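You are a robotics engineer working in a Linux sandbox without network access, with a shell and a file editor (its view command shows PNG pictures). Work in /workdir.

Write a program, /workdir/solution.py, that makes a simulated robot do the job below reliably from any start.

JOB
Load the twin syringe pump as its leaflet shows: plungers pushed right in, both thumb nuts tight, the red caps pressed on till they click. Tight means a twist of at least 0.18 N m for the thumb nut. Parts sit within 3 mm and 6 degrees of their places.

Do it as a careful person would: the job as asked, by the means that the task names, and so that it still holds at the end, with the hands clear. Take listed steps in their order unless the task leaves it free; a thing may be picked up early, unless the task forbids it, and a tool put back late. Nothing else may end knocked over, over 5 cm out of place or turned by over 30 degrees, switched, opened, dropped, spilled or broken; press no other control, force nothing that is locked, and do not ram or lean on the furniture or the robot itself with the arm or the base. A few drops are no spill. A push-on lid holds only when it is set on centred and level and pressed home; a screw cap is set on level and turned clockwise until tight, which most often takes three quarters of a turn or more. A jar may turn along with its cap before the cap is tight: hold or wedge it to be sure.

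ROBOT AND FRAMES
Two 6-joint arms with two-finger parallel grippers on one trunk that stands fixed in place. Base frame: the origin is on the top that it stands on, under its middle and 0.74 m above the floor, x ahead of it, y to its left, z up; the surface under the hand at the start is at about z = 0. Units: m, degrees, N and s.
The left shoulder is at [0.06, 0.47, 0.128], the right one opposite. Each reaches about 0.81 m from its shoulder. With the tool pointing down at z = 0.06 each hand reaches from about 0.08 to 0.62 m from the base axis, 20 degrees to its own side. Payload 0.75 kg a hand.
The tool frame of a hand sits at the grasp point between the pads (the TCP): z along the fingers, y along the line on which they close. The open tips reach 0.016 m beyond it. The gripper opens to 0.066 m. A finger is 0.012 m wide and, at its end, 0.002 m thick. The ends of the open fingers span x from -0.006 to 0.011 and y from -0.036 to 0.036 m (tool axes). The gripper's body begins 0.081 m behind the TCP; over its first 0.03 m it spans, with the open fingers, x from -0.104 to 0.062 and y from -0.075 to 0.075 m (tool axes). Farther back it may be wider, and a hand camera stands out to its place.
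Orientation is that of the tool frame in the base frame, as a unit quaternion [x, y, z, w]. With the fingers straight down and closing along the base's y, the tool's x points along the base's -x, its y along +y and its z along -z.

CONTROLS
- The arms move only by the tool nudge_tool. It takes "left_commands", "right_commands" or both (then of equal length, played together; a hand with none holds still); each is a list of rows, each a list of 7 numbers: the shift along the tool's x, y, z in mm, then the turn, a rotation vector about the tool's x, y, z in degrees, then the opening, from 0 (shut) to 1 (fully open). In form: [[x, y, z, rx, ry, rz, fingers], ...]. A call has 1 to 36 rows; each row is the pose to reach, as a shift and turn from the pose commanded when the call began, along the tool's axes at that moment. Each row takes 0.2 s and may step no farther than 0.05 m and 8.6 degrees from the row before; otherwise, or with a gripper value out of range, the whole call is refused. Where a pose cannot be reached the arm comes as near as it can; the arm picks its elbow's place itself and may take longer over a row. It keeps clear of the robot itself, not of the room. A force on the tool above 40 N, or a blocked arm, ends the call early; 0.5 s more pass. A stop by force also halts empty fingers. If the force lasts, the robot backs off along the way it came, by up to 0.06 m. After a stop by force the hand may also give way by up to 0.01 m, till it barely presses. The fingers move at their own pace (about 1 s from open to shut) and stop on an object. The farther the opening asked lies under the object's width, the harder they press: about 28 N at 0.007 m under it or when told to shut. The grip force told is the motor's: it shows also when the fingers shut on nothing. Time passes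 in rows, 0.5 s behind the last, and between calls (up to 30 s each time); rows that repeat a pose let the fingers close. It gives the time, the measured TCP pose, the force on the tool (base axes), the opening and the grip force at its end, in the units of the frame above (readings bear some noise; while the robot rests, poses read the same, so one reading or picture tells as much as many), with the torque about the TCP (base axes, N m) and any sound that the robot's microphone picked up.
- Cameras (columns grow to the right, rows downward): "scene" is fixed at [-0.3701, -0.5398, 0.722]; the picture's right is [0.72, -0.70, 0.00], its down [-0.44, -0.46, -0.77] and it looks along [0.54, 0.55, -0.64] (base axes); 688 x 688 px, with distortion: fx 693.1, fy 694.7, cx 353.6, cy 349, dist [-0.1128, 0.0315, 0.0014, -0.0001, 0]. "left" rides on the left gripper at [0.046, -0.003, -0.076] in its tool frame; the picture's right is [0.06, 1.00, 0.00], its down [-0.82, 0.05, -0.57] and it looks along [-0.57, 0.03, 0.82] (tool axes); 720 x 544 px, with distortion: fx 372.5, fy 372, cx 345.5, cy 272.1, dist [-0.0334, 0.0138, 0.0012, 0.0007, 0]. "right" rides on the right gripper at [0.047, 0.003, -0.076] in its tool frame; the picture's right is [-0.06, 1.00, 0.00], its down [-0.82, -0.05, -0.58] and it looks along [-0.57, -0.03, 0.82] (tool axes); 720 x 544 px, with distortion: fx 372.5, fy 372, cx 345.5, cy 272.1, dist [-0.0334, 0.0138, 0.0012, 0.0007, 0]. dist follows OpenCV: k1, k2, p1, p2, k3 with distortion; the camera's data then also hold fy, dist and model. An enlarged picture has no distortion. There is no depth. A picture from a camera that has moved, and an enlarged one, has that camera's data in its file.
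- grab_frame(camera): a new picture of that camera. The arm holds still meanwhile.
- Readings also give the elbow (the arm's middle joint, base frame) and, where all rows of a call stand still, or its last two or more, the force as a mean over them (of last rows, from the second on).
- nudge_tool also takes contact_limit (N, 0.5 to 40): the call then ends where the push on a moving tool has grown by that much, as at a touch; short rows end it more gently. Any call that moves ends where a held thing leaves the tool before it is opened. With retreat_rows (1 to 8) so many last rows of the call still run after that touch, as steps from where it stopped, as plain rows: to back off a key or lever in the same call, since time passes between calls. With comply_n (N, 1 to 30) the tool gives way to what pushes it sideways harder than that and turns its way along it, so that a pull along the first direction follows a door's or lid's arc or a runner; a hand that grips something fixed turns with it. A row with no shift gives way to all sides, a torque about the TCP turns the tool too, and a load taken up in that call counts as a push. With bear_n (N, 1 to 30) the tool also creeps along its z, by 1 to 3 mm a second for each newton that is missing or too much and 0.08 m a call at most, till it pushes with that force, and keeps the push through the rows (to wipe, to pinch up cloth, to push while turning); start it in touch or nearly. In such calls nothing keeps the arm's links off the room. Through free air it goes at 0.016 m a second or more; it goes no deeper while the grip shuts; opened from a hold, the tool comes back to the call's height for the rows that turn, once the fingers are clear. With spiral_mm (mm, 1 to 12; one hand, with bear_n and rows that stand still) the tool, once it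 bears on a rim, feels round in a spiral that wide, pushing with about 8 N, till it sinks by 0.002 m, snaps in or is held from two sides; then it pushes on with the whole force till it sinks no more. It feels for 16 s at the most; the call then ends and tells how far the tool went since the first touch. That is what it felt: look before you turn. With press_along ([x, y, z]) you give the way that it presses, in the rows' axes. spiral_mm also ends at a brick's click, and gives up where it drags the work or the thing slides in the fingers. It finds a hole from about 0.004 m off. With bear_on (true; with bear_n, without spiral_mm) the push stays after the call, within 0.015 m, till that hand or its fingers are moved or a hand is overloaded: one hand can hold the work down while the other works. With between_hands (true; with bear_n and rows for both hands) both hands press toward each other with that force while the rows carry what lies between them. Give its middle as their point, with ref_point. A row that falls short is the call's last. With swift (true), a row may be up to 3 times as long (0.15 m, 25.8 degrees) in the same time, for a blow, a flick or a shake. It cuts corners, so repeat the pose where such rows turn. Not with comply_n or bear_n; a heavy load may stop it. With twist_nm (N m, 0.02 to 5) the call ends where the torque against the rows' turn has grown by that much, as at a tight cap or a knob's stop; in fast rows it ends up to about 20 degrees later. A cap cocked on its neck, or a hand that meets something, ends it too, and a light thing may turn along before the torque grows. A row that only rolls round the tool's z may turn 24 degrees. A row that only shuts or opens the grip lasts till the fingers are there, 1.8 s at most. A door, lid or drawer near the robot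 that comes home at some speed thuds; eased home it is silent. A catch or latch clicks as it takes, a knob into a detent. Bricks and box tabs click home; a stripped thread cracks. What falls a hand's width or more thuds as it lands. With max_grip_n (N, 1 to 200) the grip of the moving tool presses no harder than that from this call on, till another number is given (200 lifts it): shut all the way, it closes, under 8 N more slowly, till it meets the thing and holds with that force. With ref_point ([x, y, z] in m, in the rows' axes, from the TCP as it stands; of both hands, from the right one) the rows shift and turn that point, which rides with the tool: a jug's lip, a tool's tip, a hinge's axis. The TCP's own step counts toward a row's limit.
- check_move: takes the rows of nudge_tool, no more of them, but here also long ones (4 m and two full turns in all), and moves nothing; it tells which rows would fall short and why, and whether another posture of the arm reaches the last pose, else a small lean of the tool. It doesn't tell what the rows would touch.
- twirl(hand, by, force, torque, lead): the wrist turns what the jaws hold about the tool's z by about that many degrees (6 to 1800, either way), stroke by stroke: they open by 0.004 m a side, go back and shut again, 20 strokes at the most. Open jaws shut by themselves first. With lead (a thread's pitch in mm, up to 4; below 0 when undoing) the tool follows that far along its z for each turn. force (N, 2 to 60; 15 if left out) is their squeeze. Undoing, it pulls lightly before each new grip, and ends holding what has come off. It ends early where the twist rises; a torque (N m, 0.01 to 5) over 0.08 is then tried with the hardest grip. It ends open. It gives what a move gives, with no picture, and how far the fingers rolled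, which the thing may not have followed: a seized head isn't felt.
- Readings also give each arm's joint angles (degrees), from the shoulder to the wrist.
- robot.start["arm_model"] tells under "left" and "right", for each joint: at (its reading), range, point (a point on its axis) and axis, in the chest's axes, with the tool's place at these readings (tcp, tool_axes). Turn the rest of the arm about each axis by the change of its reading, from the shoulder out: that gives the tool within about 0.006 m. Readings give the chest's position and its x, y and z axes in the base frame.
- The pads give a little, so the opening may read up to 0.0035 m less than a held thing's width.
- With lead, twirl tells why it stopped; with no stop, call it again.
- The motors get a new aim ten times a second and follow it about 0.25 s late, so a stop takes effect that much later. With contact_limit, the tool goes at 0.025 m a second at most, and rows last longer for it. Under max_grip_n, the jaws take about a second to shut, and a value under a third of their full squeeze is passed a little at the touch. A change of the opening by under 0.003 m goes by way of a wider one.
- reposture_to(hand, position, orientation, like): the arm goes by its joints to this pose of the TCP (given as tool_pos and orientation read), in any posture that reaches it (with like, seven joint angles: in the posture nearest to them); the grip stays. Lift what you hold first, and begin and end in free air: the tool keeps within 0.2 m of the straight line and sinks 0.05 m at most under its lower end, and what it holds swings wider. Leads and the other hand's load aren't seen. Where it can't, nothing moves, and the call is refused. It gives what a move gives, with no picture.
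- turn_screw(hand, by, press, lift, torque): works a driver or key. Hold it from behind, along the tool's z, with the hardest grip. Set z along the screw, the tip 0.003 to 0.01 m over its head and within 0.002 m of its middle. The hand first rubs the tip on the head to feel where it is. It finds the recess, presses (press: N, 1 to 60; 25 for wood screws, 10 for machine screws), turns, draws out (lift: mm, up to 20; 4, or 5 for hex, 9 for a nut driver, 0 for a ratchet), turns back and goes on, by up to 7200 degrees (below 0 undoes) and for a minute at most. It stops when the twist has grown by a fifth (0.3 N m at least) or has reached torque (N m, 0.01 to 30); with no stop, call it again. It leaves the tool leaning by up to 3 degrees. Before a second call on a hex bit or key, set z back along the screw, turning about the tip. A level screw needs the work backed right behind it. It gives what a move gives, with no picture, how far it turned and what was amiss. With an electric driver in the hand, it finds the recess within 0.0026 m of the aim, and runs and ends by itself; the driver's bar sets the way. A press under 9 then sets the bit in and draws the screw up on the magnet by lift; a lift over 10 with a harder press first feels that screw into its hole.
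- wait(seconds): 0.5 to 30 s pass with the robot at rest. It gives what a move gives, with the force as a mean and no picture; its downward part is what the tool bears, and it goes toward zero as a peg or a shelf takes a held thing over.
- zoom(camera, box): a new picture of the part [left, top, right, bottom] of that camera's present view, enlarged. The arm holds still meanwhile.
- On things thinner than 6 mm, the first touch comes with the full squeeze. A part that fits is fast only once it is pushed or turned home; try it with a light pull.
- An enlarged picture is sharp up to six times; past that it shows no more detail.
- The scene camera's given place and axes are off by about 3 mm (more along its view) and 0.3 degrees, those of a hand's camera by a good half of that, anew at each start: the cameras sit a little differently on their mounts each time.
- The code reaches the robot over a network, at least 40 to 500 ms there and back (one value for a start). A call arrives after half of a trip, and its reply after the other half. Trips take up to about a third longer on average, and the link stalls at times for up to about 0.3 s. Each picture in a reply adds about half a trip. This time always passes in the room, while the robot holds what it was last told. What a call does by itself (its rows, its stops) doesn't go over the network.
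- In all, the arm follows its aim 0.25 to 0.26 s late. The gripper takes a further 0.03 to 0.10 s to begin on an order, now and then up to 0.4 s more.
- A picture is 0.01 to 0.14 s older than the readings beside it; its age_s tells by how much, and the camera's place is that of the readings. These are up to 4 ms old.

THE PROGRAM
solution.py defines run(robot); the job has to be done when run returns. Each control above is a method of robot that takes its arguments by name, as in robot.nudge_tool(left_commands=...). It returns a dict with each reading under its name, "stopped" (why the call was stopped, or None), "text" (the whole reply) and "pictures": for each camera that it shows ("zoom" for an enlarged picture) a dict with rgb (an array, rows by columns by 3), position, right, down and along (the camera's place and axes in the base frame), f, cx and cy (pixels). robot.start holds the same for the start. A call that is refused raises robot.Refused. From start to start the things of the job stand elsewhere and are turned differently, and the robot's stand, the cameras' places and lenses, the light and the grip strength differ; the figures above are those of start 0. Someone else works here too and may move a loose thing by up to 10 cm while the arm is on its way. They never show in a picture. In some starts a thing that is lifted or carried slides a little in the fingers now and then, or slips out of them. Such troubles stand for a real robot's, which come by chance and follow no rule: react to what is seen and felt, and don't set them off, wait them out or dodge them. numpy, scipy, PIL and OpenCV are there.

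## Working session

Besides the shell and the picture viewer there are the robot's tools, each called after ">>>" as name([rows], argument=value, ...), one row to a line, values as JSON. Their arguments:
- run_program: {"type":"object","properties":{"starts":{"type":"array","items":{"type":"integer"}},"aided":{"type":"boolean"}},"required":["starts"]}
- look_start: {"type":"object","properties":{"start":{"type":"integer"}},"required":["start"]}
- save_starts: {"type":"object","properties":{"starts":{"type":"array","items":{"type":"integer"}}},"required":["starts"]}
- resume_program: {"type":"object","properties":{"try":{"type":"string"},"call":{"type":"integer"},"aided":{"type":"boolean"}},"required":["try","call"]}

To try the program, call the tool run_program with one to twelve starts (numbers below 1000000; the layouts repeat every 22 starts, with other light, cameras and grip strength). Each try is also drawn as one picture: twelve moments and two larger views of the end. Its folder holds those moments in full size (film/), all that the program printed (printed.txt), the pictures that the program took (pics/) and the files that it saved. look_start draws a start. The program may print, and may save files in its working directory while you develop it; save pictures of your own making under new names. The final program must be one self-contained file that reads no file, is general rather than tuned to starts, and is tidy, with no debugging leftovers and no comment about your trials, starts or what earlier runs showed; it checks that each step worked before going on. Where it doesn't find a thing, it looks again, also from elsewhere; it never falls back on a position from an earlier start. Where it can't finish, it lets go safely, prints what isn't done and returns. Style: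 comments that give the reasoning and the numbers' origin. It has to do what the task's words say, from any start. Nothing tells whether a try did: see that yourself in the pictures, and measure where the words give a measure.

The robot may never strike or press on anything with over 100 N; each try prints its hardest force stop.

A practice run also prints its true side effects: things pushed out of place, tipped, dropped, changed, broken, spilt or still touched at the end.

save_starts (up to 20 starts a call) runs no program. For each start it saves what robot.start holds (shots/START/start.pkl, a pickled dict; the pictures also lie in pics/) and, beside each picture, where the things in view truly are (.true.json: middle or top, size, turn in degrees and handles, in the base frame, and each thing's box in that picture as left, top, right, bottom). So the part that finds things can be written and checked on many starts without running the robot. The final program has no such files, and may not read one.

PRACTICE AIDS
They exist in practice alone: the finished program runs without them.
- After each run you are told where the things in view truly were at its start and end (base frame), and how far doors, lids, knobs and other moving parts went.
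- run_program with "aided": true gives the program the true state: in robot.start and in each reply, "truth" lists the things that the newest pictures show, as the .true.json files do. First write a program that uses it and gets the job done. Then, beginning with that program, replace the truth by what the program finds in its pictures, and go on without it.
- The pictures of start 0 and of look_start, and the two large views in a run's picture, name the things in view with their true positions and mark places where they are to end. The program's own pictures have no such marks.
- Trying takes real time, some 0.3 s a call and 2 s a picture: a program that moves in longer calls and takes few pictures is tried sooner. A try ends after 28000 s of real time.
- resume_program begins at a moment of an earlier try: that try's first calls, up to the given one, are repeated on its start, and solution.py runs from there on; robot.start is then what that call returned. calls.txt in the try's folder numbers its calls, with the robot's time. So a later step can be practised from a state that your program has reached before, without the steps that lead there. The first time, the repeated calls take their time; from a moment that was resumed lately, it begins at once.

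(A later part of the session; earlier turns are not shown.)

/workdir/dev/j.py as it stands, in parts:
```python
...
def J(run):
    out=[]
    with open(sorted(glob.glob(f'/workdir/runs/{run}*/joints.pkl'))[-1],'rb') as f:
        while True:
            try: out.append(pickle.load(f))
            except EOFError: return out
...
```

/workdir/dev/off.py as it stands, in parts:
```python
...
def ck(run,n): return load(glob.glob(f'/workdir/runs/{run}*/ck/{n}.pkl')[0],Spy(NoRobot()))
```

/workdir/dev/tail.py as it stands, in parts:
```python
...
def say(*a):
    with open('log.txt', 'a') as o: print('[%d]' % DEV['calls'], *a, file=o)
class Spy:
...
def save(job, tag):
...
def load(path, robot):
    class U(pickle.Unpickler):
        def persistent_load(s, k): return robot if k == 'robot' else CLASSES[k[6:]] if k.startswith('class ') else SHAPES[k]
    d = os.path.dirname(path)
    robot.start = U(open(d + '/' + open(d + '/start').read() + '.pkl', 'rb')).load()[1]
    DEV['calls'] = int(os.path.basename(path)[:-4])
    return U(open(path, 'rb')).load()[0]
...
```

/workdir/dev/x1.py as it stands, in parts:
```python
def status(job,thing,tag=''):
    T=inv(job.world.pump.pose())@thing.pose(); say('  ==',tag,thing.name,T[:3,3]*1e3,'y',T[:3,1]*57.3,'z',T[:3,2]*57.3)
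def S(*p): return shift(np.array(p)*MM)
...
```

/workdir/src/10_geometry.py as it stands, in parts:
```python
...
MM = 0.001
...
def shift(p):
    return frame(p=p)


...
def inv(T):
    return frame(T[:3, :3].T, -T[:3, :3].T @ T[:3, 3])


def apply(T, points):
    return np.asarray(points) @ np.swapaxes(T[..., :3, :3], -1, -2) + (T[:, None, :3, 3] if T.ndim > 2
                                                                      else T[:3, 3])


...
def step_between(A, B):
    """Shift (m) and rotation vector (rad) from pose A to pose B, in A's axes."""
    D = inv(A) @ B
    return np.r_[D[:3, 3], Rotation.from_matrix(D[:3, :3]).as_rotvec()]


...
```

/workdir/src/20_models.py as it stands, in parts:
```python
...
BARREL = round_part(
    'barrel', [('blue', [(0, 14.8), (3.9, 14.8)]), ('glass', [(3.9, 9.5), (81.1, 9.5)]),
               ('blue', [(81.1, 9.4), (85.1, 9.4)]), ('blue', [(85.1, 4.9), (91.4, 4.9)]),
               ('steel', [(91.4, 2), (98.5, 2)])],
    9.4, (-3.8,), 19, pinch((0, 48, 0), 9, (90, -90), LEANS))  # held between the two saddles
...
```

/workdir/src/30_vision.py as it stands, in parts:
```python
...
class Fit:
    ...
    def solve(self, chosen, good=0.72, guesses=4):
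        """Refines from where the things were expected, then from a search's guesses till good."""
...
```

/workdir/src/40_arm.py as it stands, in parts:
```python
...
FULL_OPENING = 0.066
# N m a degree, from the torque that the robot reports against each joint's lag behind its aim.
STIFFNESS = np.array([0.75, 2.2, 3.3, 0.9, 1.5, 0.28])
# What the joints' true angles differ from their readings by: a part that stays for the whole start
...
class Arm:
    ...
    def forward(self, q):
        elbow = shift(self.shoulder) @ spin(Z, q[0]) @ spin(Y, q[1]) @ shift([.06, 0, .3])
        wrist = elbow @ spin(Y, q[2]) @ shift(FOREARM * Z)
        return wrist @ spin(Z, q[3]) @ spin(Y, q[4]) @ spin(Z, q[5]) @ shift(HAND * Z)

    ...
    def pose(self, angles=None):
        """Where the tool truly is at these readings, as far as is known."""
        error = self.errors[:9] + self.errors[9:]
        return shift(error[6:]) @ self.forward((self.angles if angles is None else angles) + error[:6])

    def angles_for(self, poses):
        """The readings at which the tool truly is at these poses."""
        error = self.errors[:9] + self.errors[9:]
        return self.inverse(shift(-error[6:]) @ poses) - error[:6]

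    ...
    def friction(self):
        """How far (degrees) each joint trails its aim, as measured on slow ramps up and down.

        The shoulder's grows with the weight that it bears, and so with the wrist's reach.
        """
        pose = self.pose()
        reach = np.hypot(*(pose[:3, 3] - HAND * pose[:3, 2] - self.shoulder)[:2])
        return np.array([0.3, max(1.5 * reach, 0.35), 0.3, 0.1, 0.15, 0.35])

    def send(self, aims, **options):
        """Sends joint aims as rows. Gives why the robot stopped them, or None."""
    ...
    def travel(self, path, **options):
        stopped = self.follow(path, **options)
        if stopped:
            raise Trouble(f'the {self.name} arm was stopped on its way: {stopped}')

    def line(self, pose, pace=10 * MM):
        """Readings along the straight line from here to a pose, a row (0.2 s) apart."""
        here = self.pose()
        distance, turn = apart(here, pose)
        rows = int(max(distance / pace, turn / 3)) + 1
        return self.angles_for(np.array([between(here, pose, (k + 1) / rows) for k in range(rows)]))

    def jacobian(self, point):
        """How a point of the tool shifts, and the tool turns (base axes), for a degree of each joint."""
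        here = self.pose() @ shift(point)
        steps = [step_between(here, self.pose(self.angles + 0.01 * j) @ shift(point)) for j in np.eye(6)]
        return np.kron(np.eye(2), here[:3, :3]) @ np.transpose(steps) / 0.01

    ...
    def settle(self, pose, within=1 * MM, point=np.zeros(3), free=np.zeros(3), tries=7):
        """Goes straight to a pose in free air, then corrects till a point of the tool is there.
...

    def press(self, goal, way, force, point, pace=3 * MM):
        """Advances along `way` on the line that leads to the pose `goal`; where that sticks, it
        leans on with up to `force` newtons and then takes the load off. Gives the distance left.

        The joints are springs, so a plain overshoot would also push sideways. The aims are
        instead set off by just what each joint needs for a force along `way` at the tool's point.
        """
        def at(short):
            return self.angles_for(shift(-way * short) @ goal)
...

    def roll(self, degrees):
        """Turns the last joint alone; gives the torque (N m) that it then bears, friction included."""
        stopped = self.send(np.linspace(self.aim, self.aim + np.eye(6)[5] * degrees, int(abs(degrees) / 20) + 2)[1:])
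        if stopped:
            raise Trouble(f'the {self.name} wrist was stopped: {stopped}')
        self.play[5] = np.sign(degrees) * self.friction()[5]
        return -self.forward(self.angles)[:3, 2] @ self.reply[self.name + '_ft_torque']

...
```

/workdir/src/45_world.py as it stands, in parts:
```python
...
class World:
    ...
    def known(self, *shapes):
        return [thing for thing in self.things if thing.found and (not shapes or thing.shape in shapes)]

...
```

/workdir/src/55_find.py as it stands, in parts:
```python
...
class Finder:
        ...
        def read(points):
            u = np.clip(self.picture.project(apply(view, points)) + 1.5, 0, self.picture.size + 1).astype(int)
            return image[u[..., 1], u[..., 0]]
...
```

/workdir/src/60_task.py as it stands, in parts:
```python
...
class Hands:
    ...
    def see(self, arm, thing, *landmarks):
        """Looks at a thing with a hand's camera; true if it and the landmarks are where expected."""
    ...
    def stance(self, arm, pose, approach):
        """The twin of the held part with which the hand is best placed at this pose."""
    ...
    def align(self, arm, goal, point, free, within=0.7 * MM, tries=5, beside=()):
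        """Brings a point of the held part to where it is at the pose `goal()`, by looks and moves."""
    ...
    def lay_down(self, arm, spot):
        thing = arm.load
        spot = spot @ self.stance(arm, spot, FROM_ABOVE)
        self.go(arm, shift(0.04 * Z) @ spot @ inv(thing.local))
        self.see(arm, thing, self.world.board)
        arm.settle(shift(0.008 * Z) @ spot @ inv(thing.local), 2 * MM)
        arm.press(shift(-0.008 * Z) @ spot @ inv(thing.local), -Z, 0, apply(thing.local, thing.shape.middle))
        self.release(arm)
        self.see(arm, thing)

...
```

```bash
cd /workdir && cat dev/tail.py dev/x1.py dev/x2.py dev/x3.py dev/x4.py dev/j.py dev/off.py dev/lib.py build.sh; ls runs
```

```text
# ======================================================================= DEV TAIL
import sys, os, time, pickle
sys.path.insert(0, '/workdir/dev')
np.set_printoptions(precision=1, suppress=True, linewidth=170)
DEV = dict(calls=0, pic=0, t0=time.time(), fit=None, quiet=False)
def say(*a):
    with open('log.txt', 'a') as o: print('[%d]' % DEV['calls'], *a, file=o)
class Spy:
    def __init__(s, robot): s._r = robot; s.start = robot.start; s.Refused = robot.Refused
    def __getattr__(s, n):
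        f = getattr(s._r, n)
        def g(**k):
            r = f(**k); DEV['calls'] += 1; DEV['last'] = r
            with open('replies.txt', 'a') as o: o.write('--- %d %s %s\n%s\n' % (DEV['calls'], n, {a: b for a, b in k.items() if 'commands' not in a}, r['text']))
            if r.get('stopped'): say('STOPPED', n, r['stopped'])
            for l in r['text'].split('\n'):
                if 'sound' in l or 'heard' in l: say('SOUND', l)
            return r
        return g
def draw(fit, gap=3):
    pic = fit.picture; im = pic.rgb.copy(); im[pic.hidden > 0] = im[pic.hidden > 0] // 4 * 3 + np.uint8([20, 0, 20])
    try:
        e = Edges(pic, fit.placed(), list(range(len(fit.things))), gap); u, _ = fit.linearise(e)
        for p, s in zip(u, e.signed): cv2.circle(im, tuple(np.round(p).astype(int)), 0, (255, 0, 255) if s else (0, 255, 255), 1)
    except Exception as x: pass
    return im
U6 = np.r_[1e3, 1e3, 1e3, 57.3, 57.3, 57.3]
_fit, _match, _picture = World.fit, World.match, World.picture
def fit_(s, *a, **k):
    r = _fit(s, *a, **k); DEV['fit'] = r[0]; DEV['fits'].append((r[0], [t.name for t in a[2]])); return r
def picture_(s, eye, *a, **k):
    p = _picture(s, eye, *a, **k); os.makedirs('v', exist_ok=True)
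    DEV['shot'] = DEV['last']['pictures']['zoom']
    return p
def match_(s, picture, eye, things, *a, **k):
    DEV['fits'] = []; t = time.time(); b = {x: inv(eye.pose()) @ x.pose() for x in s.known()}; e0 = eye.pose()
    seen = _match(s, picture, eye, things, *a, **k)
    txt = ' | '.join(' '.join('%s %.2f/%d' % (n[:5], f.support[i], f.count[i]) for i, n in enumerate(names)) for f, names in DEV['fits'])
    say('look', eye.name, txt, 'cam', step_between(e0, eye.pose()) * U6, '%.1fs' % (time.time() - t))
    if DEV['fits']: cv2.imwrite('v/%04d.jpg' % DEV['calls'], draw(DEV['fit'])[..., ::-1], [cv2.IMWRITE_JPEG_QUALITY, 92])
    with open('v/%04d.pkl' % DEV['calls'], 'wb') as o:
        sh = {k: v for k, v in DEV['shot'].items() if k != 'rgb'}
        pickle.dump(dict(shot=sh, jpg=cv2.imencode('.jpg', picture.rgb[..., ::-1], [cv2.IMWRITE_JPEG_QUALITY, 97, cv2.IMWRITE_JPEG_SAMPLING_FACTOR, cv2.IMWRITE_JPEG_SAMPLING_FACTOR_444])[1], eye=eye.name, cam=eye.pose(), mount=eye.local,
            opening=eye.parent.opening if eye.parent else None, angles=eye.parent.angles if eye.parent else None,
            things=[(x.name, inv(eye.pose()) @ x.pose(), b.get(x), x in seen, x.parent.name if x.parent else None) for x in s.known()]), o)
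    return seen
DEV['fits'] = []
World.fit, World.match, World.picture = fit_, match_, picture_
SHAPES = {k: v for k, v in globals().items() if isinstance(v, Shape)}
CLASSES = {k: v for k, v in globals().items() if isinstance(v, type) and v.__module__ == Shape.__module__}
def save(job, tag):
    class P(pickle.Pickler):
        def persistent_id(s, o):
            if isinstance(o, Spy): return 'robot'
            if isinstance(o, Shape): return [k for k, v in SHAPES.items() if v is o][0]
            if isinstance(o, type) and CLASSES.get(o.__name__) is o: return 'class ' + o.__name__
    os.makedirs('ck', exist_ok=True)
    w = job.world
    for a in w.arms: a.reply = {k: v for k, v in a.reply.items() if k != 'pictures'}
    with open('ck/%d.pkl' % DEV['calls'], 'wb') as o: P(o).dump((job, {k: v for k, v in w.robot.start.items()} if not os.path.exists('ck/start') else None))
    if not os.path.exists('ck/start'): open('ck/start', 'w').write(str(DEV['calls']))
    say('CHECKPOINT', tag)
def load(path, robot):
    class U(pickle.Unpickler):
        def persistent_load(s, k): return robot if k == 'robot' else CLASSES[k[6:]] if k.startswith('class ') else SHAPES[k]
    d = os.path.dirname(path)
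    robot.start = U(open(d + '/' + open(d + '/start').read() + '.pkl', 'rb')).load()[1]
    DEV['calls'] = int(os.path.basename(path)[:-4])
    return U(open(path, 'rb')).load()[0]
def truth_init(w, tr):
    def put(shape, T, d): [t for t in w.things if t.shape is shape and not t.found][0].put(T, d)
    bs = [np.array(t['centre']) for t in tr if t['name'] == 'syringe barrel']
    for t in tr:
        c = np.array(t['centre']); n = t['name']
        if n == 'syringe pump': put(PUMP, shift(c * [1, 1, 0] + [0, 0, .007]), spread([1, 1, .1], [.05, .05, .3]))
        if n == 'syringe barrel': put(BARREL, shift(c - [0, .0495, 0]), spread([1, 1, 1], [1, .1, 1]))
        if n == 'plunger': put(PLUNGER, shift(c - [0, .0625, 0]), spread([1, 1, 1], [1, .1, 1]))
        if n == 'tip cap': put(CAP, shift(c - [0, .011, 0]), spread([1, 1, 1], [1, .1, 1]))
        if n == 'thumb nut': put(NUT, shift(c - [0, 0, .007]), spread(1, [1 + t['tilt'], 1 + t['tilt'], .1]))
        if n == 'clamp bar': put(BAR, frame(rot(Z, t['yaw'] + 90), c - [0, 0, .0045]), spread(1, 1 + t['tilt']))
        if n == 'pusher yoke': put(YOKE, frame(rot(Z, t['yaw'] + 90), c) @ shift([0, -.007, -.0175]), spread(1, 1 + t['tilt']))
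    put(BOARD, shift(np.mean(bs, 0) * [1, 1, 0] + [.055, -.091, 0]), spread([2, 2, .1], [.05, .05, 1.5]))

_send=Arm.send
def send_(s,aims,**k):
    aims=list(aims); b=(s.aim,s.angles); r=_send(s,aims,**k)
    w=np.r_[s.reply[s.name+'_force'],s.reply[s.name+'_ft_torque']]
    with open('joints.pkl','ab') as o: pickle.dump(dict(call=DEV['calls'],arm=s.name,aim0=b[0],q0=b[1],aims=np.array(aims),q=s.angles,tau=-np.degrees(s.jacobian(np.zeros(3)).T@w),load=s.load and s.load.name,stop=r,tag=DEV.get('tag')),o)
    return r
Arm.send=send_
def status(job,thing,tag=''):
    T=inv(job.world.pump.pose())@thing.pose(); say('  ==',tag,thing.name,T[:3,3]*1e3,'y',T[:3,1]*57.3,'z',T[:3,2]*57.3)
def S(*p): return shift(np.array(p)*MM)
def down(job,thing,seat,gap,point,force=4,keep=False):
    w=job.world; app=[0*Z,.02*Z,.05*Z]
    arm=job.fetch(thing,w.pump.pose()@seat,app); tw=job.stance(arm,w.pump.pose()@seat,app)
    goal=lambda h=0: shift(h*MM*Z)@w.pump.pose()@seat@tw
    job.go(arm,goal(gap+25)@inv(thing.local))
    job.align(arm,lambda:goal(gap+15),point,Z,4*MM,2)
    job.align(arm,lambda:goal(gap),point,Z)
    save(job,'aligned '+thing.name)
    if keep: return arm
    left=(thing.pose()-goal())[2,3]
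    arm.press(goal(-3)@inv(thing.local),-Z,force,apply(thing.local,point))
    job.see(arm,thing,w.pump); status(job,thing,'pressed')
    job.release(arm,w.pump); job.see(arm,thing,w.pump); status(job,thing,'released')
def begin(robot):
    job=Hands(Spy(robot)); job.survey(); return job
def tz(arm):
    return -np.array(arm.reply[arm.name+'_ft_torque'])@arm.forward(arm.angles)[:3,2]
def roll(arm,by,step=12,**k):
    n=int(abs(by)/step)+1
    return arm.send(list(np.linspace(arm.aim,arm.aim+[0,0,0,0,0,by],n+1)[1:]) if abs(by)<170 else None,**k)
def rep(arm,tag=''):
    say(tag,'q5 %.1f lag %.2f tz %.2f'%(arm.angles[5],arm.aim[5]-arm.angles[5],tz(arm)),'F',arm.force,'p',arm.pose()[:3,3]*1e3,'op %.1f'%(arm.opening*1e3))
def run(robot):
    truth=robot.start['truth']; robot=Spy(robot); job=Hands(robot); w=job.world
    truth_init(w,truth); np.set_printoptions(precision=2,floatmode='fixed',sign=' ')
    def fine(arm,T,comp,sig,rows,ori):
        here=arm.pose(); R=here[:3,:3]
        J=arm.slope()[:,arm.slot][:,:6]; J=np.r_[R@J[:3],R@J[3:]]; e=step_between(here,T); e=np.r_[R@e[:3],R@e[3:]]
        W=1/np.r_[.3e-3,.3e-3,1.5e-3,[np.radians(ori)]*3]
        A=J*W[:,None]; dq=np.linalg.solve(A.T@A+np.diag(1/np.array(sig)**2),A.T@(e*W))
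        band=comp*arm.friction(); play=arm.play
        s=np.clip(dq/.08,-1,1)
        led=play+np.abs(s)*(np.where(s>0,np.maximum(play,band),np.minimum(play,-band))-play)
        d=dq+led-play; q0=arm.angles; a0=arm.aim
        arm.send([a0+d*(i+1)/rows for i in range(rows)])
        arm.play=np.clip(play+d-(arm.angles-q0),-1.3*arm.friction(),1.3*arm.friction())
    V=dict(A=(.85,[3]*6,6,1.),B=(.5,[3]*6,6,1.),C=(0,[3]*6,4,1.),D=(.7,[.12,.08,.12,1,1,1],6,1.),E=(.7,[.25,.15,.25,1,1,1],12,1.))
    for arm,P in ((w.left,tool_pose([.146,.16,.16],-90,10)),(w.right,tool_pose([.2,.07,.17],90,15))):
        job.take_turn(arm); job.go(arm,P)
        for name,v in V.items():
            rng=np.random.default_rng(1); out=[]; ori=[]
            for k in range(8):
                T=shift(rng.normal(size=3)*4*MM)@P; arm.travel(arm.line(T)); row=[]
                for i in range(5):
                    row.append(np.linalg.norm((arm.pose()-T)[:2,3])*1e3)
                    if i<4: fine(arm,T,*v)
                out.append(row); ori.append(apart(arm.pose(),T)[1])
            out=np.array(out); say(arm.name,name,'rms',np.sqrt((out**2).mean(0)),'best so far',np.sqrt((np.minimum.accumulate(out,1)**2).mean(0)),'ori',np.mean(ori).round(2))
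def run(robot):
    job=load('/workdir/runs/027_start0/ck/482.pkl',Spy(robot)); w=job.world; arm=w.right; thing=arm.load
    save(job,'start'); barrel=min(w.known(BARREL),key=lambda b:b.local[0,3])
    arm.travel(arm.line(S(0,-8,0)@arm.pose()))
    for k in range(2):
        job.see(arm,thing,w.pump,barrel); status(job,thing); say('     tip',apply(inv(w.pump.pose())@thing.pose(),.125*Y)*1e3)
    arm.travel(arm.line(S(0,-30,25)@arm.pose()))
    for arm,ways in ((w.right,(Y,-Y,Y,Z,-Z,X,-X)),(w.left,(-Y,Y,-Y,-Z,Z,-Z,X,-X))):
        if arm is w.left: job.go(arm,tool_pose([.2,.22,.2],-90,10))
        for way in ways:
            DEV['tag']=tuple(way)
            for k in range(8):
                d=arm.inverse(shift(way*.003)@arm.forward(arm.aim))-arm.aim
                arm.send(np.linspace(arm.aim,arm.aim+d,5)[1:])
def run(robot):
    truth=robot.start['truth']; robot=Spy(robot); job=Hands(robot); w=job.world; out=[]
    def snap(eye,pts=None,closest=6):
        p=w.picture(eye,pts,closest); r=DEV['last']
        out.append(dict(eye=eye.name,shot={k:v for k,v in r['pictures']['zoom'].items() if k!='rgb'},png=cv2.imencode('.jpg',p.rgb[...,::-1],[cv2.IMWRITE_JPEG_QUALITY,98,cv2.IMWRITE_JPEG_SAMPLING_FACTOR,cv2.IMWRITE_JPEG_SAMPLING_FACTOR_444])[1],truth=r.get('truth'),opening=eye.parent.opening if eye.parent else None))
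    for a in w.arms:
        a.travel(sweep(a,[a.angles,raised(a,a.angles,max(0.33-a.pose()[2,3],0.01))]))
    for a in w.arms: job.park(a); snap(a.eye)
    snap(w.scene,box('mat',-50,560,-450,400,0,100).corners)
    snap(w.scene,box('mat',-50,400,-450,0,0,30).corners)
    for a,p,f,l in ((w.right,(0.14,-0.42,0.26),90,-10),(w.right,(0.25,-0.42,0.2),90,-10),(w.right,(0.1,-0.25,0.2),0,-20),(w.right,(0.2,-0.2,0.15),180,0),(w.left,(0.16,0.33,0.28),-90,-10)):
        job.take_turn(a); job.go(a,tool_pose(p,f,l)); snap(a.eye)
    pickle.dump(dict(truth=truth,pics=out),open('survey.pkl','wb'))
import pickle,numpy as np,glob
np.set_printoptions(precision=2,suppress=True,linewidth=200,sign=' ',floatmode='fixed')
def J(run):
    out=[]
    with open(sorted(glob.glob(f'/workdir/runs/{run}*/joints.pkl'))[-1],'rb') as f:
        while True:
            try: out.append(pickle.load(f))
            except EOFError: return out
KP=np.array([0.75, 2.2, 3.3, 0.9, 1.5, 0.28])
import glob,os
os.environ['OMP_NUM_THREADS']='1'
for f in sorted(glob.glob('/workdir/src/[0-9]*.py'))+['/workdir/dev/tail.py','/workdir/dev/x1.py']: exec(compile(open(f).read(),f,'exec'))
say=print
class NoRobot: start=None; Refused=Exception
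def ck(run,n): return load(glob.glob(f'/workdir/runs/{run}*/ck/{n}.pkl')[0],Spy(NoRobot()))
import pickle,sys,time,glob,json,os
sys.path.insert(0,'/workdir/dev')
for f in sorted(glob.glob('/workdir/src/[0-9]*.py')): exec(compile(open(f).read(),f,'exec'))
from sheet import sheet
np.set_printoptions(precision=2,suppress=True,linewidth=170)
def draw(fit,chosen=None,gap=3):
    pic=fit.picture; im=pic.rgb.copy(); im[pic.hidden>0]=im[pic.hidden>0]//4*3+np.uint8([20,0,20])
    try:
        e=Edges(pic,fit.placed(),chosen or list(range(len(fit.things))),gap); u,_=fit.linearise(e)
        for p,s in zip(u,e.signed): cv2.circle(im,tuple(np.round(p).astype(int)),0,(255,0,255) if s else (0,255,255),1)
    except Exception as x: pass
    return im
class Fake:
    def __init__(s,start): s.start=start
def truth_init(w,tr):
    used=set()
    def put(shape,T,d):
        t=[t for t in w.things if t.shape is shape and not t.found][0]; t.put(T,d)
    bs=[np.array(t['centre']) for t in tr if t['name']=='syringe barrel']
    for t in tr:
        c=np.array(t['centre']); n=t['name']
        if n=='syringe pump': put(PUMP,shift(c*[1,1,0]+[0,0,.007]),spread([1,1,.1],[.05,.05,.3]))
        if n=='syringe barrel': put(BARREL,shift(c-[0,.0495,0]),spread([1,1,1],[1,.1,1]))
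        if n=='plunger': put(PLUNGER,shift(c-[0,.0625,0]),spread([1,1,1],[1,.1,1]))
        if n=='tip cap': put(CAP,shift(c-[0,.011,0]),spread([1,1,1],[1,.1,1]))
        if n=='thumb nut': put(NUT,shift(c-[0,0,.007]),spread(1,[1+t['tilt'],1+t['tilt'],.1]))
        if n=='clamp bar': put(BAR,frame(rot(Z,t['yaw']+90),c-[0,0,.0045]),spread(1,1+t['tilt']))
        if n=='pusher yoke': put(YOKE,frame(rot(Z,t['yaw']+90),c)@shift([0,-.007,-.0175]),spread(1,1+t['tilt']))
    put(BOARD,shift(np.mean(bs,0)*[1,1,0]+[.055,-.091,0]),spread([2,2,.1],[.05,.05,1.5]))
#!/bin/bash
# ./build.sh            -> final solution.py ;  ./build.sh x.py -> dev build with tail + experiment
cd /workdir
python - "$@" <<'PY'
import sys,glob
parts=[open(f).read().strip('\n') for f in sorted(glob.glob('src/[0-9]*.py'))]
if len(sys.argv)>1: parts+=[open('dev/tail.py').read()]+[open(f).read() for f in sys.argv[1:]]
s='\n\n\n'.join(parts)+'\n'; compile(s,'solution.py','exec'); open('solution.py','w').write(s)
PY
002_start0
003_start0
004_start7
004_start8
005_start0
005_start3
006_start0
007_start0
008_start0
009_start2
010_start2
011_start2
012_start2
012_start4
013_start0
014_start0
014_start1
014_start10
014_start2
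014_start3
014_start4
014_start5
014_start6
014_start7
014_start8
014_start9
015_start0
016_start0
017_start0
018_start0
019_start0
020_start0
021_start0
022_start0
023_start0
024_start0
025_start0
026_start0
027_start0
028_start0
```

```bash
cd /workdir && cat > /tmp/a.py <<'E'
exec(open('dev/j.py').read())
for r in J('028'):
    if r['tag'] is None: continue
    print(r['arm'][0],np.array(r['tag']).astype(int),'daim',r['aims'][-1]-r['aim0'],'dq',r['q']-r['q0'],'lag',r['aims'][-1]-r['q'])
E
python /tmp/a.py | awk 'NR>56' | cut -c1-170
```

```text
l [-1  0  0] daim [-58.22  -3.96  30.35  -4.59 -33.20  33.46] dq [-57.84  -3.61  29.04  -3.50 -32.16  33.34] lag [-0.29 -0.63  0.23 -0.92 -0.24  0.31]
l [ 0 -1  0] daim [-0.34  0.49 -0.43  0.05 -0.08 -0.35] dq [-0.40  0.03 -0.02  0.06 -0.13 -0.09] lag [-0.23 -0.17 -0.18 -0.92 -0.18  0.05]
l [ 0 -1  0] daim [-0.33  0.50 -0.43  0.05 -0.07 -0.34] dq [-0.32  0.24  0.03 -0.10 -0.19 -0.14] lag [-0.24  0.09 -0.65 -0.77 -0.07 -0.15]
l [ 0 -1  0] daim [-0.32  0.50 -0.44  0.05 -0.07 -0.33] dq [-0.43  0.61 -0.45  0.04 -0.05 -0.43] lag [-0.14 -0.03 -0.63 -0.75 -0.08 -0.05]
l [ 0 -1  0] daim [-0.32  0.50 -0.44  0.05 -0.06 -0.33] dq [-0.38  0.52 -0.42  0.06 -0.10 -0.39] lag [-0.08 -0.04 -0.65 -0.76 -0.05  0.01]
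l [ 0 -1  0] daim [-0.31  0.50 -0.45  0.05 -0.06 -0.32] dq [-0.17  0.36 -0.23  0.03 -0.13 -0.18] lag [-0.22  0.09 -0.87 -0.73  0.03 -0.13]
l [ 0 -1  0] daim [-0.31  0.50 -0.45  0.05 -0.05 -0.31] dq [-0.35  0.61 -0.50  0.17 -0.09 -0.38] lag [-0.17 -0.02 -0.83 -0.85  0.07 -0.07]
l [ 0 -1  0] daim [-0.30  0.50 -0.46  0.05 -0.05 -0.31] dq [-0.16  0.52 -0.59 -0.09  0.04 -0.14] lag [-0.31 -0.04 -0.70 -0.71 -0.02 -0.23]
l [ 0 -1  0] daim [-0.29  0.50 -0.46  0.05 -0.04 -0.30] dq [-0.41  0.43 -0.29  0.06 -0.15 -0.43] lag [-0.19  0.03 -0.87 -0.72  0.08 -0.11]
l [ 0  1  0] daim [ 0.29 -0.50  0.46 -0.05  0.04  0.30] dq [-0.21  0.09 -0.21  0.17  0.04 -0.17] lag [ 0.31 -0.57 -0.19 -0.94  0.08  0.36]
l [ 0  1  0] daim [ 0.30 -0.50  0.46 -0.05  0.05  0.31] dq [ 0.04 -0.09  0.12 -0.01 -0.04  0.12] lag [ 0.58 -0.97  0.14 -0.98  0.17  0.55]
l [ 0  1  0] daim [ 0.31 -0.50  0.45 -0.05  0.05  0.31] dq [ 0.32 -0.58  0.47 -0.05  0.12  0.33] lag [ 0.57 -0.89  0.13 -0.98  0.10  0.54]
l [ 0  1  0] daim [ 0.31 -0.50  0.45 -0.05  0.06  0.32] dq [ 0.38 -0.35  0.36 -0.06 -0.01  0.39] lag [ 0.50 -1.04  0.22 -0.97  0.16  0.46]
l [ 0  1  0] daim [ 0.32 -0.50  0.44 -0.05  0.06  0.33] dq [ 0.30 -0.80  0.58 -0.13  0.08  0.32] lag [ 0.52 -0.74  0.08 -0.89  0.15  0.47]
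l [ 0  1  0] daim [ 0.32 -0.50  0.44 -0.05  0.07  0.33] dq [ 0.12 -0.42  0.40 -0.02  0.02  0.12] lag [ 0.73 -0.81  0.12 -0.93  0.19  0.68]
l [ 0  1  0] daim [ 0.33 -0.50  0.43 -0.05  0.07  0.34] dq [ 0.60 -0.58  0.46 -0.09  0.13  0.61] lag [ 0.46 -0.72  0.10 -0.89  0.13  0.41]
l [ 0  1  0] daim [ 0.34 -0.49  0.43 -0.05  0.08  0.35] dq [ 0.44 -0.35  0.29 -0.07  0.07  0.45] lag [ 0.36 -0.86  0.23 -0.88  0.14  0.31]
l [ 0 -1  0] daim [-0.34  0.49 -0.43  0.05 -0.08 -0.35] dq [ 0.03 -0.04  0.10 -0.01 -0.05  0.04] lag [-0.01 -0.33 -0.29 -0.82  0.11 -0.07]
l [ 0 -1  0] daim [-0.33  0.50 -0.43  0.05 -0.07 -0.34] dq [-0.25 -0.01  0.03  0.05 -0.02 -0.43] lag [-0.08  0.18 -0.76 -0.81  0.07  0.01]
l [ 0 -1  0] daim [-0.32  0.50 -0.44  0.05 -0.07 -0.33] dq [-0.21  0.56 -0.25  0.09 -0.06 -0.14] lag [-0.20  0.12 -0.95 -0.85  0.06 -0.18]
l [ 0 -1  0] daim [-0.32  0.50 -0.44  0.05 -0.06 -0.33] dq [-0.27  0.64 -0.53 -0.07 -0.15 -0.33] lag [-0.25 -0.03 -0.86 -0.73  0.14 -0.17]
l [ 0 -1  0] daim [-0.31  0.50 -0.45  0.05 -0.06 -0.32] dq [-0.43  0.49 -0.50  0.21 -0.09 -0.47] lag [-0.13 -0.02 -0.82 -0.89  0.17 -0.02]
l [ 0 -1  0] daim [-0.31  0.50 -0.45  0.05 -0.05 -0.31] dq [-0.28  0.62 -0.60 -0.10  0.05 -0.26] lag [-0.16 -0.15 -0.67 -0.74  0.07 -0.08]
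l [ 0 -1  0] daim [-0.30  0.50 -0.46  0.05 -0.05 -0.31] dq [-0.29  0.43 -0.26  0.16 -0.14 -0.32] lag [-0.17 -0.07 -0.87 -0.85  0.16 -0.06]
l [ 0 -1  0] daim [-0.29  0.50 -0.46  0.05 -0.04 -0.30] dq [-0.23  0.42 -0.43  0.03  0.01 -0.24] lag [-0.23  0.01 -0.91 -0.83  0.11 -0.13]
l [ 0  0 -1] daim [ 0.00  0.07  0.51 -0.00 -0.58  0.01] dq [-0.00  0.13 -0.01 -0.03 -0.48  0.01] lag [-0.23 -0.06 -0.38 -0.81  0.01 -0.12]
l [ 0  0 -1] daim [ 0.00  0.07  0.51 -0.00 -0.58  0.01] dq [-0.02  0.07  0.17 -0.03 -0.60  0.07] lag [-0.21 -0.06 -0.04 -0.78  0.03 -0.18]
l [ 0  0 -1] daim [ 0.00  0.08  0.50 -0.00 -0.58  0.01] dq [-0.09  0.09  0.51  0.05 -0.70 -0.18] lag [-0.12 -0.07 -0.04 -0.83  0.15  0.01]
l [ 0  0 -1] daim [ 0.00  0.09  0.50 -0.00 -0.58  0.01] dq [-0.18  0.15  0.44  0.03 -0.59 -0.18] lag [ 0.06 -0.13  0.02 -0.86  0.16  0.21]
l [ 0  0 -1] daim [ 0.00  0.09  0.49 -0.00 -0.59  0.02] dq [-0.02  0.06  0.39  0.00 -0.45 -0.01] lag [ 0.08 -0.10  0.13 -0.87  0.02  0.24]
l [ 0  0 -1] daim [ 0.00  0.10  0.49 -0.00 -0.59  0.02] dq [-0.00  0.06  0.61 -0.03 -0.56  0.01] lag [ 0.08 -0.07  0.01 -0.84 -0.01  0.24]
l [ 0  0 -1] daim [-0.00  0.10  0.49 -0.01 -0.59  0.02] dq [ 0.04  0.03  0.63  0.02 -0.76  0.04] lag [ 0.04  0.01 -0.13 -0.87  0.17  0.22]
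l [ 0  0 -1] daim [ 0.00  0.11  0.48 -0.01 -0.59  0.02] dq [-0.02  0.09  0.21  0.00 -0.30 -0.02] lag [ 0.06  0.03  0.14 -0.88 -0.13  0.25]
l [ 0  0  1] daim [ 0.00 -0.11 -0.48  0.01  0.59 -0.02] dq [-0.02  0.13  0.00  0.00  0.34 -0.02] lag [ 0.08 -0.21 -0.34 -0.87  0.13  0.26]
l [ 0  0  1] daim [ 0.00 -0.10 -0.49  0.01  0.59 -0.02] dq [ 0.00 -0.01 -0.12  0.02  0.50  0.07] lag [ 0.08 -0.30 -0.71 -0.89  0.21  0.17]
l [ 0  0  1] daim [ 0.00 -0.10 -0.49  0.00  0.59 -0.02] dq [-0.02 -0.02 -0.36 -0.03  0.49 -0.01] lag [ 0.10 -0.38 -0.83 -0.86  0.31  0.17]
l [ 0  0  1] daim [ 0.00 -0.09 -0.49  0.00  0.59 -0.02] dq [-0.06  0.04 -0.51  0.07  0.72 -0.09] lag [ 0.16 -0.51 -0.81 -0.92  0.18  0.24]
l [ 0  0  1] daim [ 0.00 -0.09 -0.50  0.00  0.58 -0.01] dq [ 0.08 -0.06 -0.46 -0.13  0.50  0.10] lag [ 0.08 -0.53 -0.85 -0.79  0.26  0.12]
l [ 0  0  1] daim [ 0.00 -0.08 -0.50  0.00  0.58 -0.01] dq [-0.01  0.00 -0.62  0.00  0.62 -0.02] lag [ 0.10 -0.62 -0.74 -0.79  0.23  0.13]
l [ 0  0  1] daim [ 0.00 -0.07 -0.51  0.00  0.58 -0.01] dq [-0.05  0.06 -0.40  0.06  0.59  0.02] lag [ 0.15 -0.74 -0.84 -0.85  0.22  0.10]
l [ 0  0  1] daim [ 0.00 -0.07 -0.51  0.00  0.58 -0.01] dq [-0.05 -0.01 -0.65  0.01  0.66 -0.06] lag [ 0.20 -0.80 -0.71 -0.85  0.14  0.14]
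l [ 0  0 -1] daim [ 0.00  0.07  0.51 -0.00 -0.58  0.01] dq [ 0.02 -0.08  0.04  0.01 -0.43 -0.06] lag [ 0.17 -0.65 -0.24 -0.86 -0.01  0.21]
l [ 0  0 -1] daim [ 0.00  0.07  0.51 -0.00 -0.58  0.01] dq [ 0.03  0.01  0.18 -0.04 -0.56  0.13] lag [ 0.14 -0.59  0.09 -0.82 -0.04  0.10]
l [ 0  0 -1] daim [ 0.00  0.08  0.50 -0.00 -0.58  0.01] dq [-0.04 -0.05  0.54  0.03 -0.60 -0.04] lag [ 0.17 -0.46  0.05 -0.86 -0.02  0.15]
l [ 0  0 -1] daim [ 0.00  0.09  0.50 -0.00 -0.58  0.01] dq [ 0.00  0.07  0.38 -0.00 -0.45  0.00] lag [ 0.17 -0.44  0.17 -0.87 -0.15  0.16]
l [ 0  0 -1] daim [ 0.00  0.09  0.49 -0.00 -0.59  0.02] dq [-0.06 -0.05  0.56  0.04 -0.62 -0.06] lag [ 0.23 -0.30  0.10 -0.91 -0.12  0.24]
l [ 0  0 -1] daim [ 0.00  0.10  0.49 -0.00 -0.59  0.02] dq [ 0.02  0.02  0.55  0.03 -0.69 -0.06] lag [ 0.21 -0.22  0.04 -0.94 -0.01  0.31]
l [ 0  0 -1] daim [ 0.00  0.10  0.49 -0.01 -0.59  0.02] dq [-0.01  0.04  0.46  0.03 -0.61 -0.02] lag [ 0.22 -0.16  0.07 -0.98  0.01  0.34]
l [ 0  0 -1] daim [ 0.00  0.11  0.48 -0.01 -0.59  0.02] dq [ 0.00 -0.03  0.48 -0.09 -0.58  0.03] lag [ 0.22 -0.02  0.07 -0.89  0.00  0.32]
l [ 1  0  0] daim [ 0.54  0.27 -0.26 -0.09 -0.00  0.57] dq [ 0.27  0.26  0.15  0.03 -0.26  0.43] lag [ 0.49 -0.01 -0.33 -1.01  0.27  0.46]
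l [ 1  0  0] daim [ 0.53  0.28 -0.26 -0.09  0.00  0.56] dq [ 0.36  0.37 -0.12 -0.02  0.12  0.29] lag [ 0.66 -0.11 -0.47 -1.08  0.15  0.74]
l [ 1  0  0] daim [ 0.53  0.28 -0.27 -0.09  0.00  0.55] dq [ 0.53  0.34 -0.08 -0.14 -0.04  0.57] lag [ 0.66 -0.17 -0.66 -1.03  0.19  0.72]
l [ 1  0  0] daim [ 0.52  0.28 -0.27 -0.09  0.01  0.55] dq [ 0.67  0.12 -0.19 -0.08 -0.04  0.69] lag [ 0.51 -0.01 -0.75 -1.04  0.24  0.58]
l [ 1  0  0] daim [ 0.52  0.29 -0.28 -0.09  0.01  0.54] dq [ 0.40  0.41 -0.30 -0.11  0.12  0.43] lag [ 0.63 -0.13 -0.73 -1.01  0.12  0.69]
l [ 1  0  0] daim [ 0.51  0.29 -0.28 -0.09  0.01  0.54] dq [ 0.65  0.16 -0.17 -0.08 -0.10  0.67] lag [ 0.50  0.00 -0.85 -1.02  0.23  0.56]
l [ 1  0  0] daim [ 0.51  0.30 -0.29 -0.08  0.01  0.53] dq [ 0.44  0.38 -0.28 -0.09  0.03  0.46] lag [ 0.57 -0.08 -0.86 -1.02  0.22  0.62]
l [ 1  0  0] daim [ 0.50  0.30 -0.30 -0.08  0.01  0.52] dq [ 0.34  0.32 -0.39 -0.05  0.08  0.36] lag [ 0.73 -0.09 -0.76 -1.05  0.15  0.79]
l [-1  0  0] daim [-0.50 -0.30  0.30  0.08 -0.01 -0.52] dq [ 0.01  0.02 -0.04 -0.00  0.02  0.01] lag [ 0.22 -0.42 -0.43 -0.96  0.12  0.26]
l [-1  0  0] daim [-0.51 -0.30  0.29  0.08 -0.01 -0.53] dq [-0.13 -0.05  0.04  0.06 -0.11 -0.31] lag [-0.16 -0.66 -0.18 -0.93  0.21  0.04]
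l [-1  0  0] daim [-0.51 -0.29  0.28  0.09 -0.01 -0.54] dq [-0.33  0.02  0.12 -0.12  0.06 -0.30] lag [-0.34 -0.97 -0.02 -0.73  0.14 -0.20]
l [-1  0  0] daim [-0.52 -0.29  0.28  0.09 -0.01 -0.54] dq [-0.55 -0.30  0.25  0.11 -0.07 -0.58] lag [-0.31 -0.96  0.02 -0.75  0.21 -0.16]
l [-1  0  0] daim [-0.52 -0.28  0.27  0.09 -0.01 -0.55] dq [-0.75 -0.33  0.21  0.26  0.02 -0.82] lag [-0.09 -0.91  0.08 -0.93  0.18  0.11]
l [-1  0  0] daim [-0.53 -0.28  0.27  0.09 -0.00 -0.55] dq [-0.39 -0.35  0.29  0.06  0.06 -0.41] lag [-0.22 -0.84  0.06 -0.90  0.12 -0.03]
l [-1  0  0] daim [-0.53 -0.28  0.26  0.09 -0.00 -0.56] dq [-0.57 -0.35  0.34 -0.00 -0.13 -0.57] lag [-0.19 -0.76 -0.02 -0.81  0.24 -0.03]
l [-1  0  0] daim [-0.54 -0.27  0.26  0.09  0.00 -0.57] dq [-0.60 -0.14  0.26  0.18  0.01 -0.65] lag [-0.13 -0.89 -0.02 -0.90  0.23  0.06]
```

```bash
cd /workdir && cat > /tmp/a.py <<'E'
exec(open('dev/off.py').read()); exec(open('dev/j.py').read())
job=ck('027',482); w=job.world
R=[r for r in J('028') if r['tag'] is not None]
R=[r for r in R if len(r['aims'])==4]
for i in range(0,len(R),8):
    g=R[i:i+8]; arm=getattr(w,g[0]['arm'])
    tau=np.array([r['tau'] for r in g[3:]]); lag=np.array([r['aims'][-1]-r['q'] for r in g[3:]])
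    e=np.array([(arm.forward(r['q'])-arm.forward(r['aims'][-1]))[:3,3]*1e3 for r in g[3:]])
    print(g[0]['arm'][0],np.array(g[0]['tag']).astype(int),'tau',tau.mean(0),'sd',tau.std(0),'lag',lag.mean(0),'e',e.mean(0),e.std(0))
print(R[0]['q'],R[-1]['q'])
E
python /tmp/a.py
```

```text
r [ 0  1  0] tau [ 0.10 -0.88 -3.50  0.20 -2.07  0.08] sd [ 0.25  0.13  0.19  0.12  0.11  0.03] lag [ 0.14 -0.17 -0.65  1.03 -0.20 -0.09] e [ 3.26 -4.63 -5.68] [ 0.79  0.42  0.34]
r [ 0 -1  0] tau [-0.21 -0.15  3.24 -0.20  2.21 -0.08] sd [ 0.28  0.15  0.22  0.10  0.11  0.02] lag [-0.30 -1.46  0.29  1.18 -0.10 -0.70] e [  1.18   0.65 -10.34] [ 0.93  0.41  0.57]
r [ 0  1  0] tau [ 0.19 -0.86 -3.61  0.23 -2.11  0.07] sd [ 0.08  0.20  0.14  0.06  0.08  0.03] lag [ 0.09 -0.08 -0.81  1.09  0.11 -0.18] e [ 3.16 -4.33 -5.60] [ 0.81  0.48  0.39]
r [ 0  0  1] tau [ 0.07 -1.92 -2.29  0.14 -0.74  0.08] sd [ 0.08  0.27  0.23  0.04  0.26  0.01] lag [ 0.06 -1.03 -0.77  0.98  0.16 -0.14] e [  2.90  -3.41 -13.22] [ 0.46  0.29  1.29]
r [ 0  0 -1] tau [ 0.05  1.13  1.51  0.01  0.52  0.01] sd [ 0.32  0.35  0.32  0.12  0.18  0.02] lag [-0.03 -0.46  0.34  1.18 -0.18 -0.48] e [ 3.42  0.33 -2.16] [ 0.11  0.20  1.23]
r [ 1  0  0] tau [-0.60 -0.88 -3.42 -0.11 -2.02 -0.08] sd [ 0.19  0.36  0.50  0.07  0.25  0.02] lag [-0.47 -0.11 -0.69  1.22  0.06 -0.74] e [-1.06 -3.15 -5.28] [ 0.45  0.29  0.72]
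r [-1  0  0] tau [ 0.52  0.36  2.08  0.15  1.25  0.08] sd [ 0.16  0.35  1.05  0.06  0.64  0.01] lag [ 0.23 -0.98  0.14  0.99 -0.13 -0.09] e [ 4.80 -0.85 -7.64] [ 0.31  0.37  1.21]
l [ 0 -1  0] tau [-0.34 -0.58 -2.48 -0.37 -1.37 -0.12] sd [ 0.14  0.20  0.20  0.08  0.09  0.01] lag [-0.19  0.00 -0.78 -0.75  0.02 -0.11] e [ 1.62  4.45 -4.52] [ 0.35  0.33  0.32]
l [ 0  1  0] tau [ 0.29  0.18  2.51  0.34  1.63  0.10] sd [ 0.13  0.11  0.13  0.09  0.08  0.02] lag [ 0.52 -0.84  0.15 -0.91  0.15  0.47] e [ 1.42 -1.65 -3.44] [ 0.60  0.39  0.39]
l [ 0 -1  0] tau [-0.24 -0.49 -2.60 -0.33 -1.48 -0.10] sd [ 0.09  0.18  0.13  0.04  0.09  0.03] lag [-0.19 -0.05 -0.83 -0.81  0.13 -0.09] e [ 1.88  4.29 -5.00] [ 0.07  0.39  0.26]
l [ 0  0 -1] tau [-0.16  0.92  1.11 -0.06  0.04 -0.04] sd [ 0.10  0.14  0.15  0.07  0.12  0.04] lag [ 0.06 -0.05  0.03 -0.86  0.04  0.23] e [ 2.36  0.89 -0.12] [ 0.17  0.29  0.55]
l [ 0  0  1] tau [-0.31 -1.15 -1.70 -0.31 -0.32 -0.07] sd [ 0.14  0.25  0.35  0.10  0.19  0.03] lag [ 0.14 -0.64 -0.79 -0.84  0.21  0.15] e [ 0.92  2.67 -7.92] [ 0.10  0.35  0.55]
l [ 0  0 -1] tau [-0.07  0.72  1.41  0.01  0.36 -0.01] sd [ 0.19  0.28  0.22  0.12  0.26  0.04] lag [ 0.21 -0.23  0.09 -0.92 -0.05  0.27] e [ 1.86  0.53 -0.82] [ 0.14  0.10  0.62]
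l [ 1  0  0] tau [ 0.41 -0.45 -2.43  0.16 -1.36  0.10] sd [ 0.11  0.08  0.28  0.06  0.14  0.01] lag [ 0.59 -0.06 -0.79 -1.03  0.19  0.65] e [-1.42  2.55 -4.80] [ 0.44  0.28  0.32]
l [-1  0  0] tau [-0.47 -0.01  2.30 -0.24  1.51 -0.11] sd [ 0.13  0.07  0.21  0.09  0.10  0.01] lag [-0.19 -0.87  0.02 -0.86  0.20 -0.01] e [ 4.08  0.57 -4.60] [ 0.22  0.21  0.37]
[ 78.11  11.53  96.82   4.13  57.42 -15.64] [-61.62 -13.34 115.40  -0.52  69.53  33.48]
```

```bash
cd /workdir && cat dev/sub.py && python - <<'E'
import re
p='src/40_arm.py'; s=open(p).read()
a=s.index('    def press(self'); b=s.index('    def roll(self')
s=s[:a]+'''    def push(self, goal, way, force, point):
        """Moves along `way` to the pose `goal`, or till a point of the tool is held up with so many
        newtons, and then takes the load off. Gives the distance that was left.

        The reported force is mostly the big joints' friction, so the load is reckoned from how far
        the joints lag behind their aims. The soft wrist is steered so that it doesn't bend away.
        """
        def at(short):
            return self.angles_for(shift(-way * short) @ goal)

        def distance():
            return (apply(goal, point) - apply(self.pose(), point)) @ way
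        left = aimed = distance()
        slack, lead = self.aim - self.angles - self.play, self.lead(at(left - 3 * MM) - at(left), 0.85)
        aim, borne = at(left) + slack + lead, 0
        while left > 0.5 * MM and borne < force and aimed > -0.04:
            step = min(3 * MM, left, (force + 1 - borne) * 0.4 * MM)
            aim, aimed = aim + at(aimed - step) - at(aimed), aimed - step
            if self.send(np.linspace(self.aim, aim, 5)[1:]):
                return distance()
            here, slope, left = self.pose(), self.jacobian(point), distance()
            bend = np.degrees(slope[:3].T @ way) / STIFFNESS
            weights = bend / (self.friction() + 0.1) ** 2
            borne = weights @ (aim - self.angles - slack - lead) / (weights @ bend)
            aim[3:] += 0.5 * np.linalg.solve(slope[3:, 3:], here[:3, :3] @ step_between(here, goal)[3:])
            say('   push left %.1f borne %.1f' % (left * 1e3, borne), (apply(self.pose(), point) - apply(goal, point) + way * left) * 1e3, step_between(goal, self.pose())[3:] * 57.3, 'F', self.force)
        self.send(np.linspace(self.aim, self.angles + slack, 4)[1:])
        self.play = np.zeros(6)
        return left

'''+s[b:]
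s=s.replace('''# N m a degree, from the torque that the robot reports against each joint's lag behind its aim.
STIFFNESS = np.array([0.75, 2.2, 3.3, 0.9, 1.5, 0.28])''','''# N m a degree with which each joint's motor pulls toward its aim.
STIFFNESS = np.array([0.75, 4.6, 4.0, 1.35, 0.65, 0.2])''')
s=s.replace('return np.array([0.3, max(1.5 * reach, 0.35), 0.3, 0.1, 0.15, 0.35])','return np.array([0.33, max(1.5 * reach, 0.4), 0.45, 0.1, 0.1, 0.33])')
open(p,'w').write(s)
p='src/60_task.py'; s=open(p).read()
s=s.replace('''        arm.settle(shift(0.008 * Z) @ spot @ inv(thing.local), 2 * MM)
        arm.press(shift(-0.008 * Z) @ spot @ inv(thing.local), -Z, 0, apply(thing.local, thing.shape.middle))''','''        for height in (0.022, 0.008):
            arm.travel(arm.line(shift(height * Z) @ spot @ inv(thing.local)))
        arm.push(shift(-0.008 * Z) @ spot @ inv(thing.local), -Z, 5, apply(thing.local, thing.shape.middle))''')
open(p,'w').write(s)
E
grep -n "CHECKPOINT\|align\|==" runs/026*/log.txt | tail -12
cat > dev/x3.py <<'E'
def run(robot):
    job=load('/workdir/runs/026_start0/ck/440.pkl',Spy(robot)); w=job.world; arm=w.right; thing=arm.load
    save(job,'start'); barrel=min(w.known(BARREL),key=lambda b:b.local[0,3]); tip=.125*Y
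    status(job,thing); status(job,barrel)
    seat=S(-34,-49.5,75.3); tw=job.stance(arm,w.pump.pose()@seat,[0*Z,-.04*Y,-.088*Y])
    goal=lambda g: w.pump.pose()@S(0,-g,0)@seat@tw
    way=w.pump.pose()[:3,1]
    for g,within,tries in ((125,5,1),(110,4,1),(98,3,1),(89,.8,5)):
        job.align(arm,lambda:goal(g),tip,way,within*MM,tries,[barrel]); say('     tip',apply(inv(w.pump.pose())@thing.pose(),tip)*1e3)
    save(job,'aligned')
    p=apply(thing.local,tip)
    arm.push(shift(way*.02)@arm.pose(),way,8,p); job.see(arm,thing,w.pump,barrel); status(job,thing); status(job,barrel)
    save(job,'in')
    for g in (40,-3):
        arm.push(goal(g)@inv(thing.local),way,10,p); job.see(arm,thing,w.pump,barrel); status(job,thing); status(job,barrel); say(w.pump.pose()[:3,3]*1e3)
    save(job,'end')
E
./build.sh dev/x1.py dev/x3.py
```

```text
def sub(f,a,b):
    f='/workdir/'+f
    s=open(f).read(); assert s.count(a)==1,(f,a,s.count(a)); open(f,'w').write(s.replace(a,b))
6:[411]   == end thumb nut [-0.2 12.4 93. ] y [-0.1 57.3 -0.1] z [ 0.   0.1 57.3]
7:[411] CHECKPOINT nut done
8:[411]   ==  barrel [-34.1  -5.7  75.4] y [-0.  57.3  0.7] z [-0.2 -0.7 57.3]
9:[411]   ==  barrel [34.  -5.7 75.1] y [ 0.1 57.3  0.3] z [ 0.3 -0.3 57.3]
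17:[432] align [ 0.8 -0.2  0.9] [ 0.3  0.2 -0.1]
19:[440] align [-0.3  0.2  0.3] [-0.1  0.3  0.1]
20:[440]   ==  plunger [ -33.5 -135.3   75. ] y [-0.1 57.3 -0.1] z [ 0.3  0.1 57.3]
21:[440]   ==  barrel [-34.   -5.9  75.2] y [-0.  57.3  0.5] z [-0.2 -0.5 57.3]
22:[440] CHECKPOINT aligned
28:[446]   ==  plunger [ -34.5 -135.7   70.8] y [ 0.1 57.3 -0.4] z [ 0.5  0.4 57.3]
29:[446]   ==  barrel [-34.1  -6.   75.2] y [-0.1 57.3  0.3] z [-0.  -0.3 57.3]
30:[446] CHECKPOINT entered
```

>>> resume_program(try="026_start0", call=440)

```text
start 0: the program ran to its end; ended at 748 s after 50 calls; force stops 0; side effects: sp plunger0 is still touched; picture: runs/029_start0/film.png
truly, at the start (base frame, m): syringe pump middle [0.18, 0.12, 0.056], turned -90.0 degrees; syringe barrel middle [0.08, -0.114, 0.029], turned -95.0 degrees; plunger middle [0.185, -0.116, 0.029], turned -94.0 degrees; syringe barrel middle [0.13, -0.113, 0.029], turned -93.0 degrees; plunger middle [0.235, -0.116, 0.029], turned -78.0 degrees; clamp bar middle [-0.011, -0.247, 0.005], turned -135.0 degrees; pusher yoke middle [0.332, -0.216, 0.017], turned 94.0 degrees; tip cap middle [0.08, -0.225, 0.029], turned 0.0 degrees; thumb nut middle [0.161, -0.234, 0.017], turned -99.0 degrees; tip cap middle [0.125, -0.225, 0.029], turned 0.0 degrees; thumb nut middle [0.256, -0.271, 0.017], turned 79.0 degrees; green collection tube middle [0.399, -0.552, 0.043], turned -90.0 degrees; red collection tube middle [0.355, -0.552, 0.043], turned -90.0 degrees; vacuum gauge middle [0.449, -0.552, 0.03], turned -90.0 degrees; blue collection tube middle [0.311, -0.552, 0.043], turned -90.0 degrees; extraction cartridge middle [0.399, -0.6, 0.043], turned -90.0 degrees
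truly, at the end (base frame, m): syringe pump middle [0.18, 0.12, 0.056], turned -90.0 degrees; syringe barrel middle [0.146, 0.164, 0.082], turned -71.0 degrees; plunger middle [0.146, 0.133, 0.081], turned -22.0 degrees; syringe barrel middle [0.214, 0.165, 0.082], turned -103.0 degrees; plunger middle [0.235, -0.116, 0.029], turned -45.0 degrees; clamp bar middle [0.179, 0.133, 0.096], turned -91.0 degrees; pusher yoke middle [0.332, -0.216, 0.017], turned 94.0 degrees; tip cap middle [0.08, -0.225, 0.029], turned 0.0 degrees; tip cap middle [0.125, -0.225, 0.029], turned 0.0 degrees; thumb nut middle [0.256, -0.271, 0.017], turned 79.0 degrees; syringe pump leaflet middle [0.445, 0.084, 0.133], turned -98.0 degrees; parts board middle [0.16, -0.205, 0.013], turned -90.0 degrees
```

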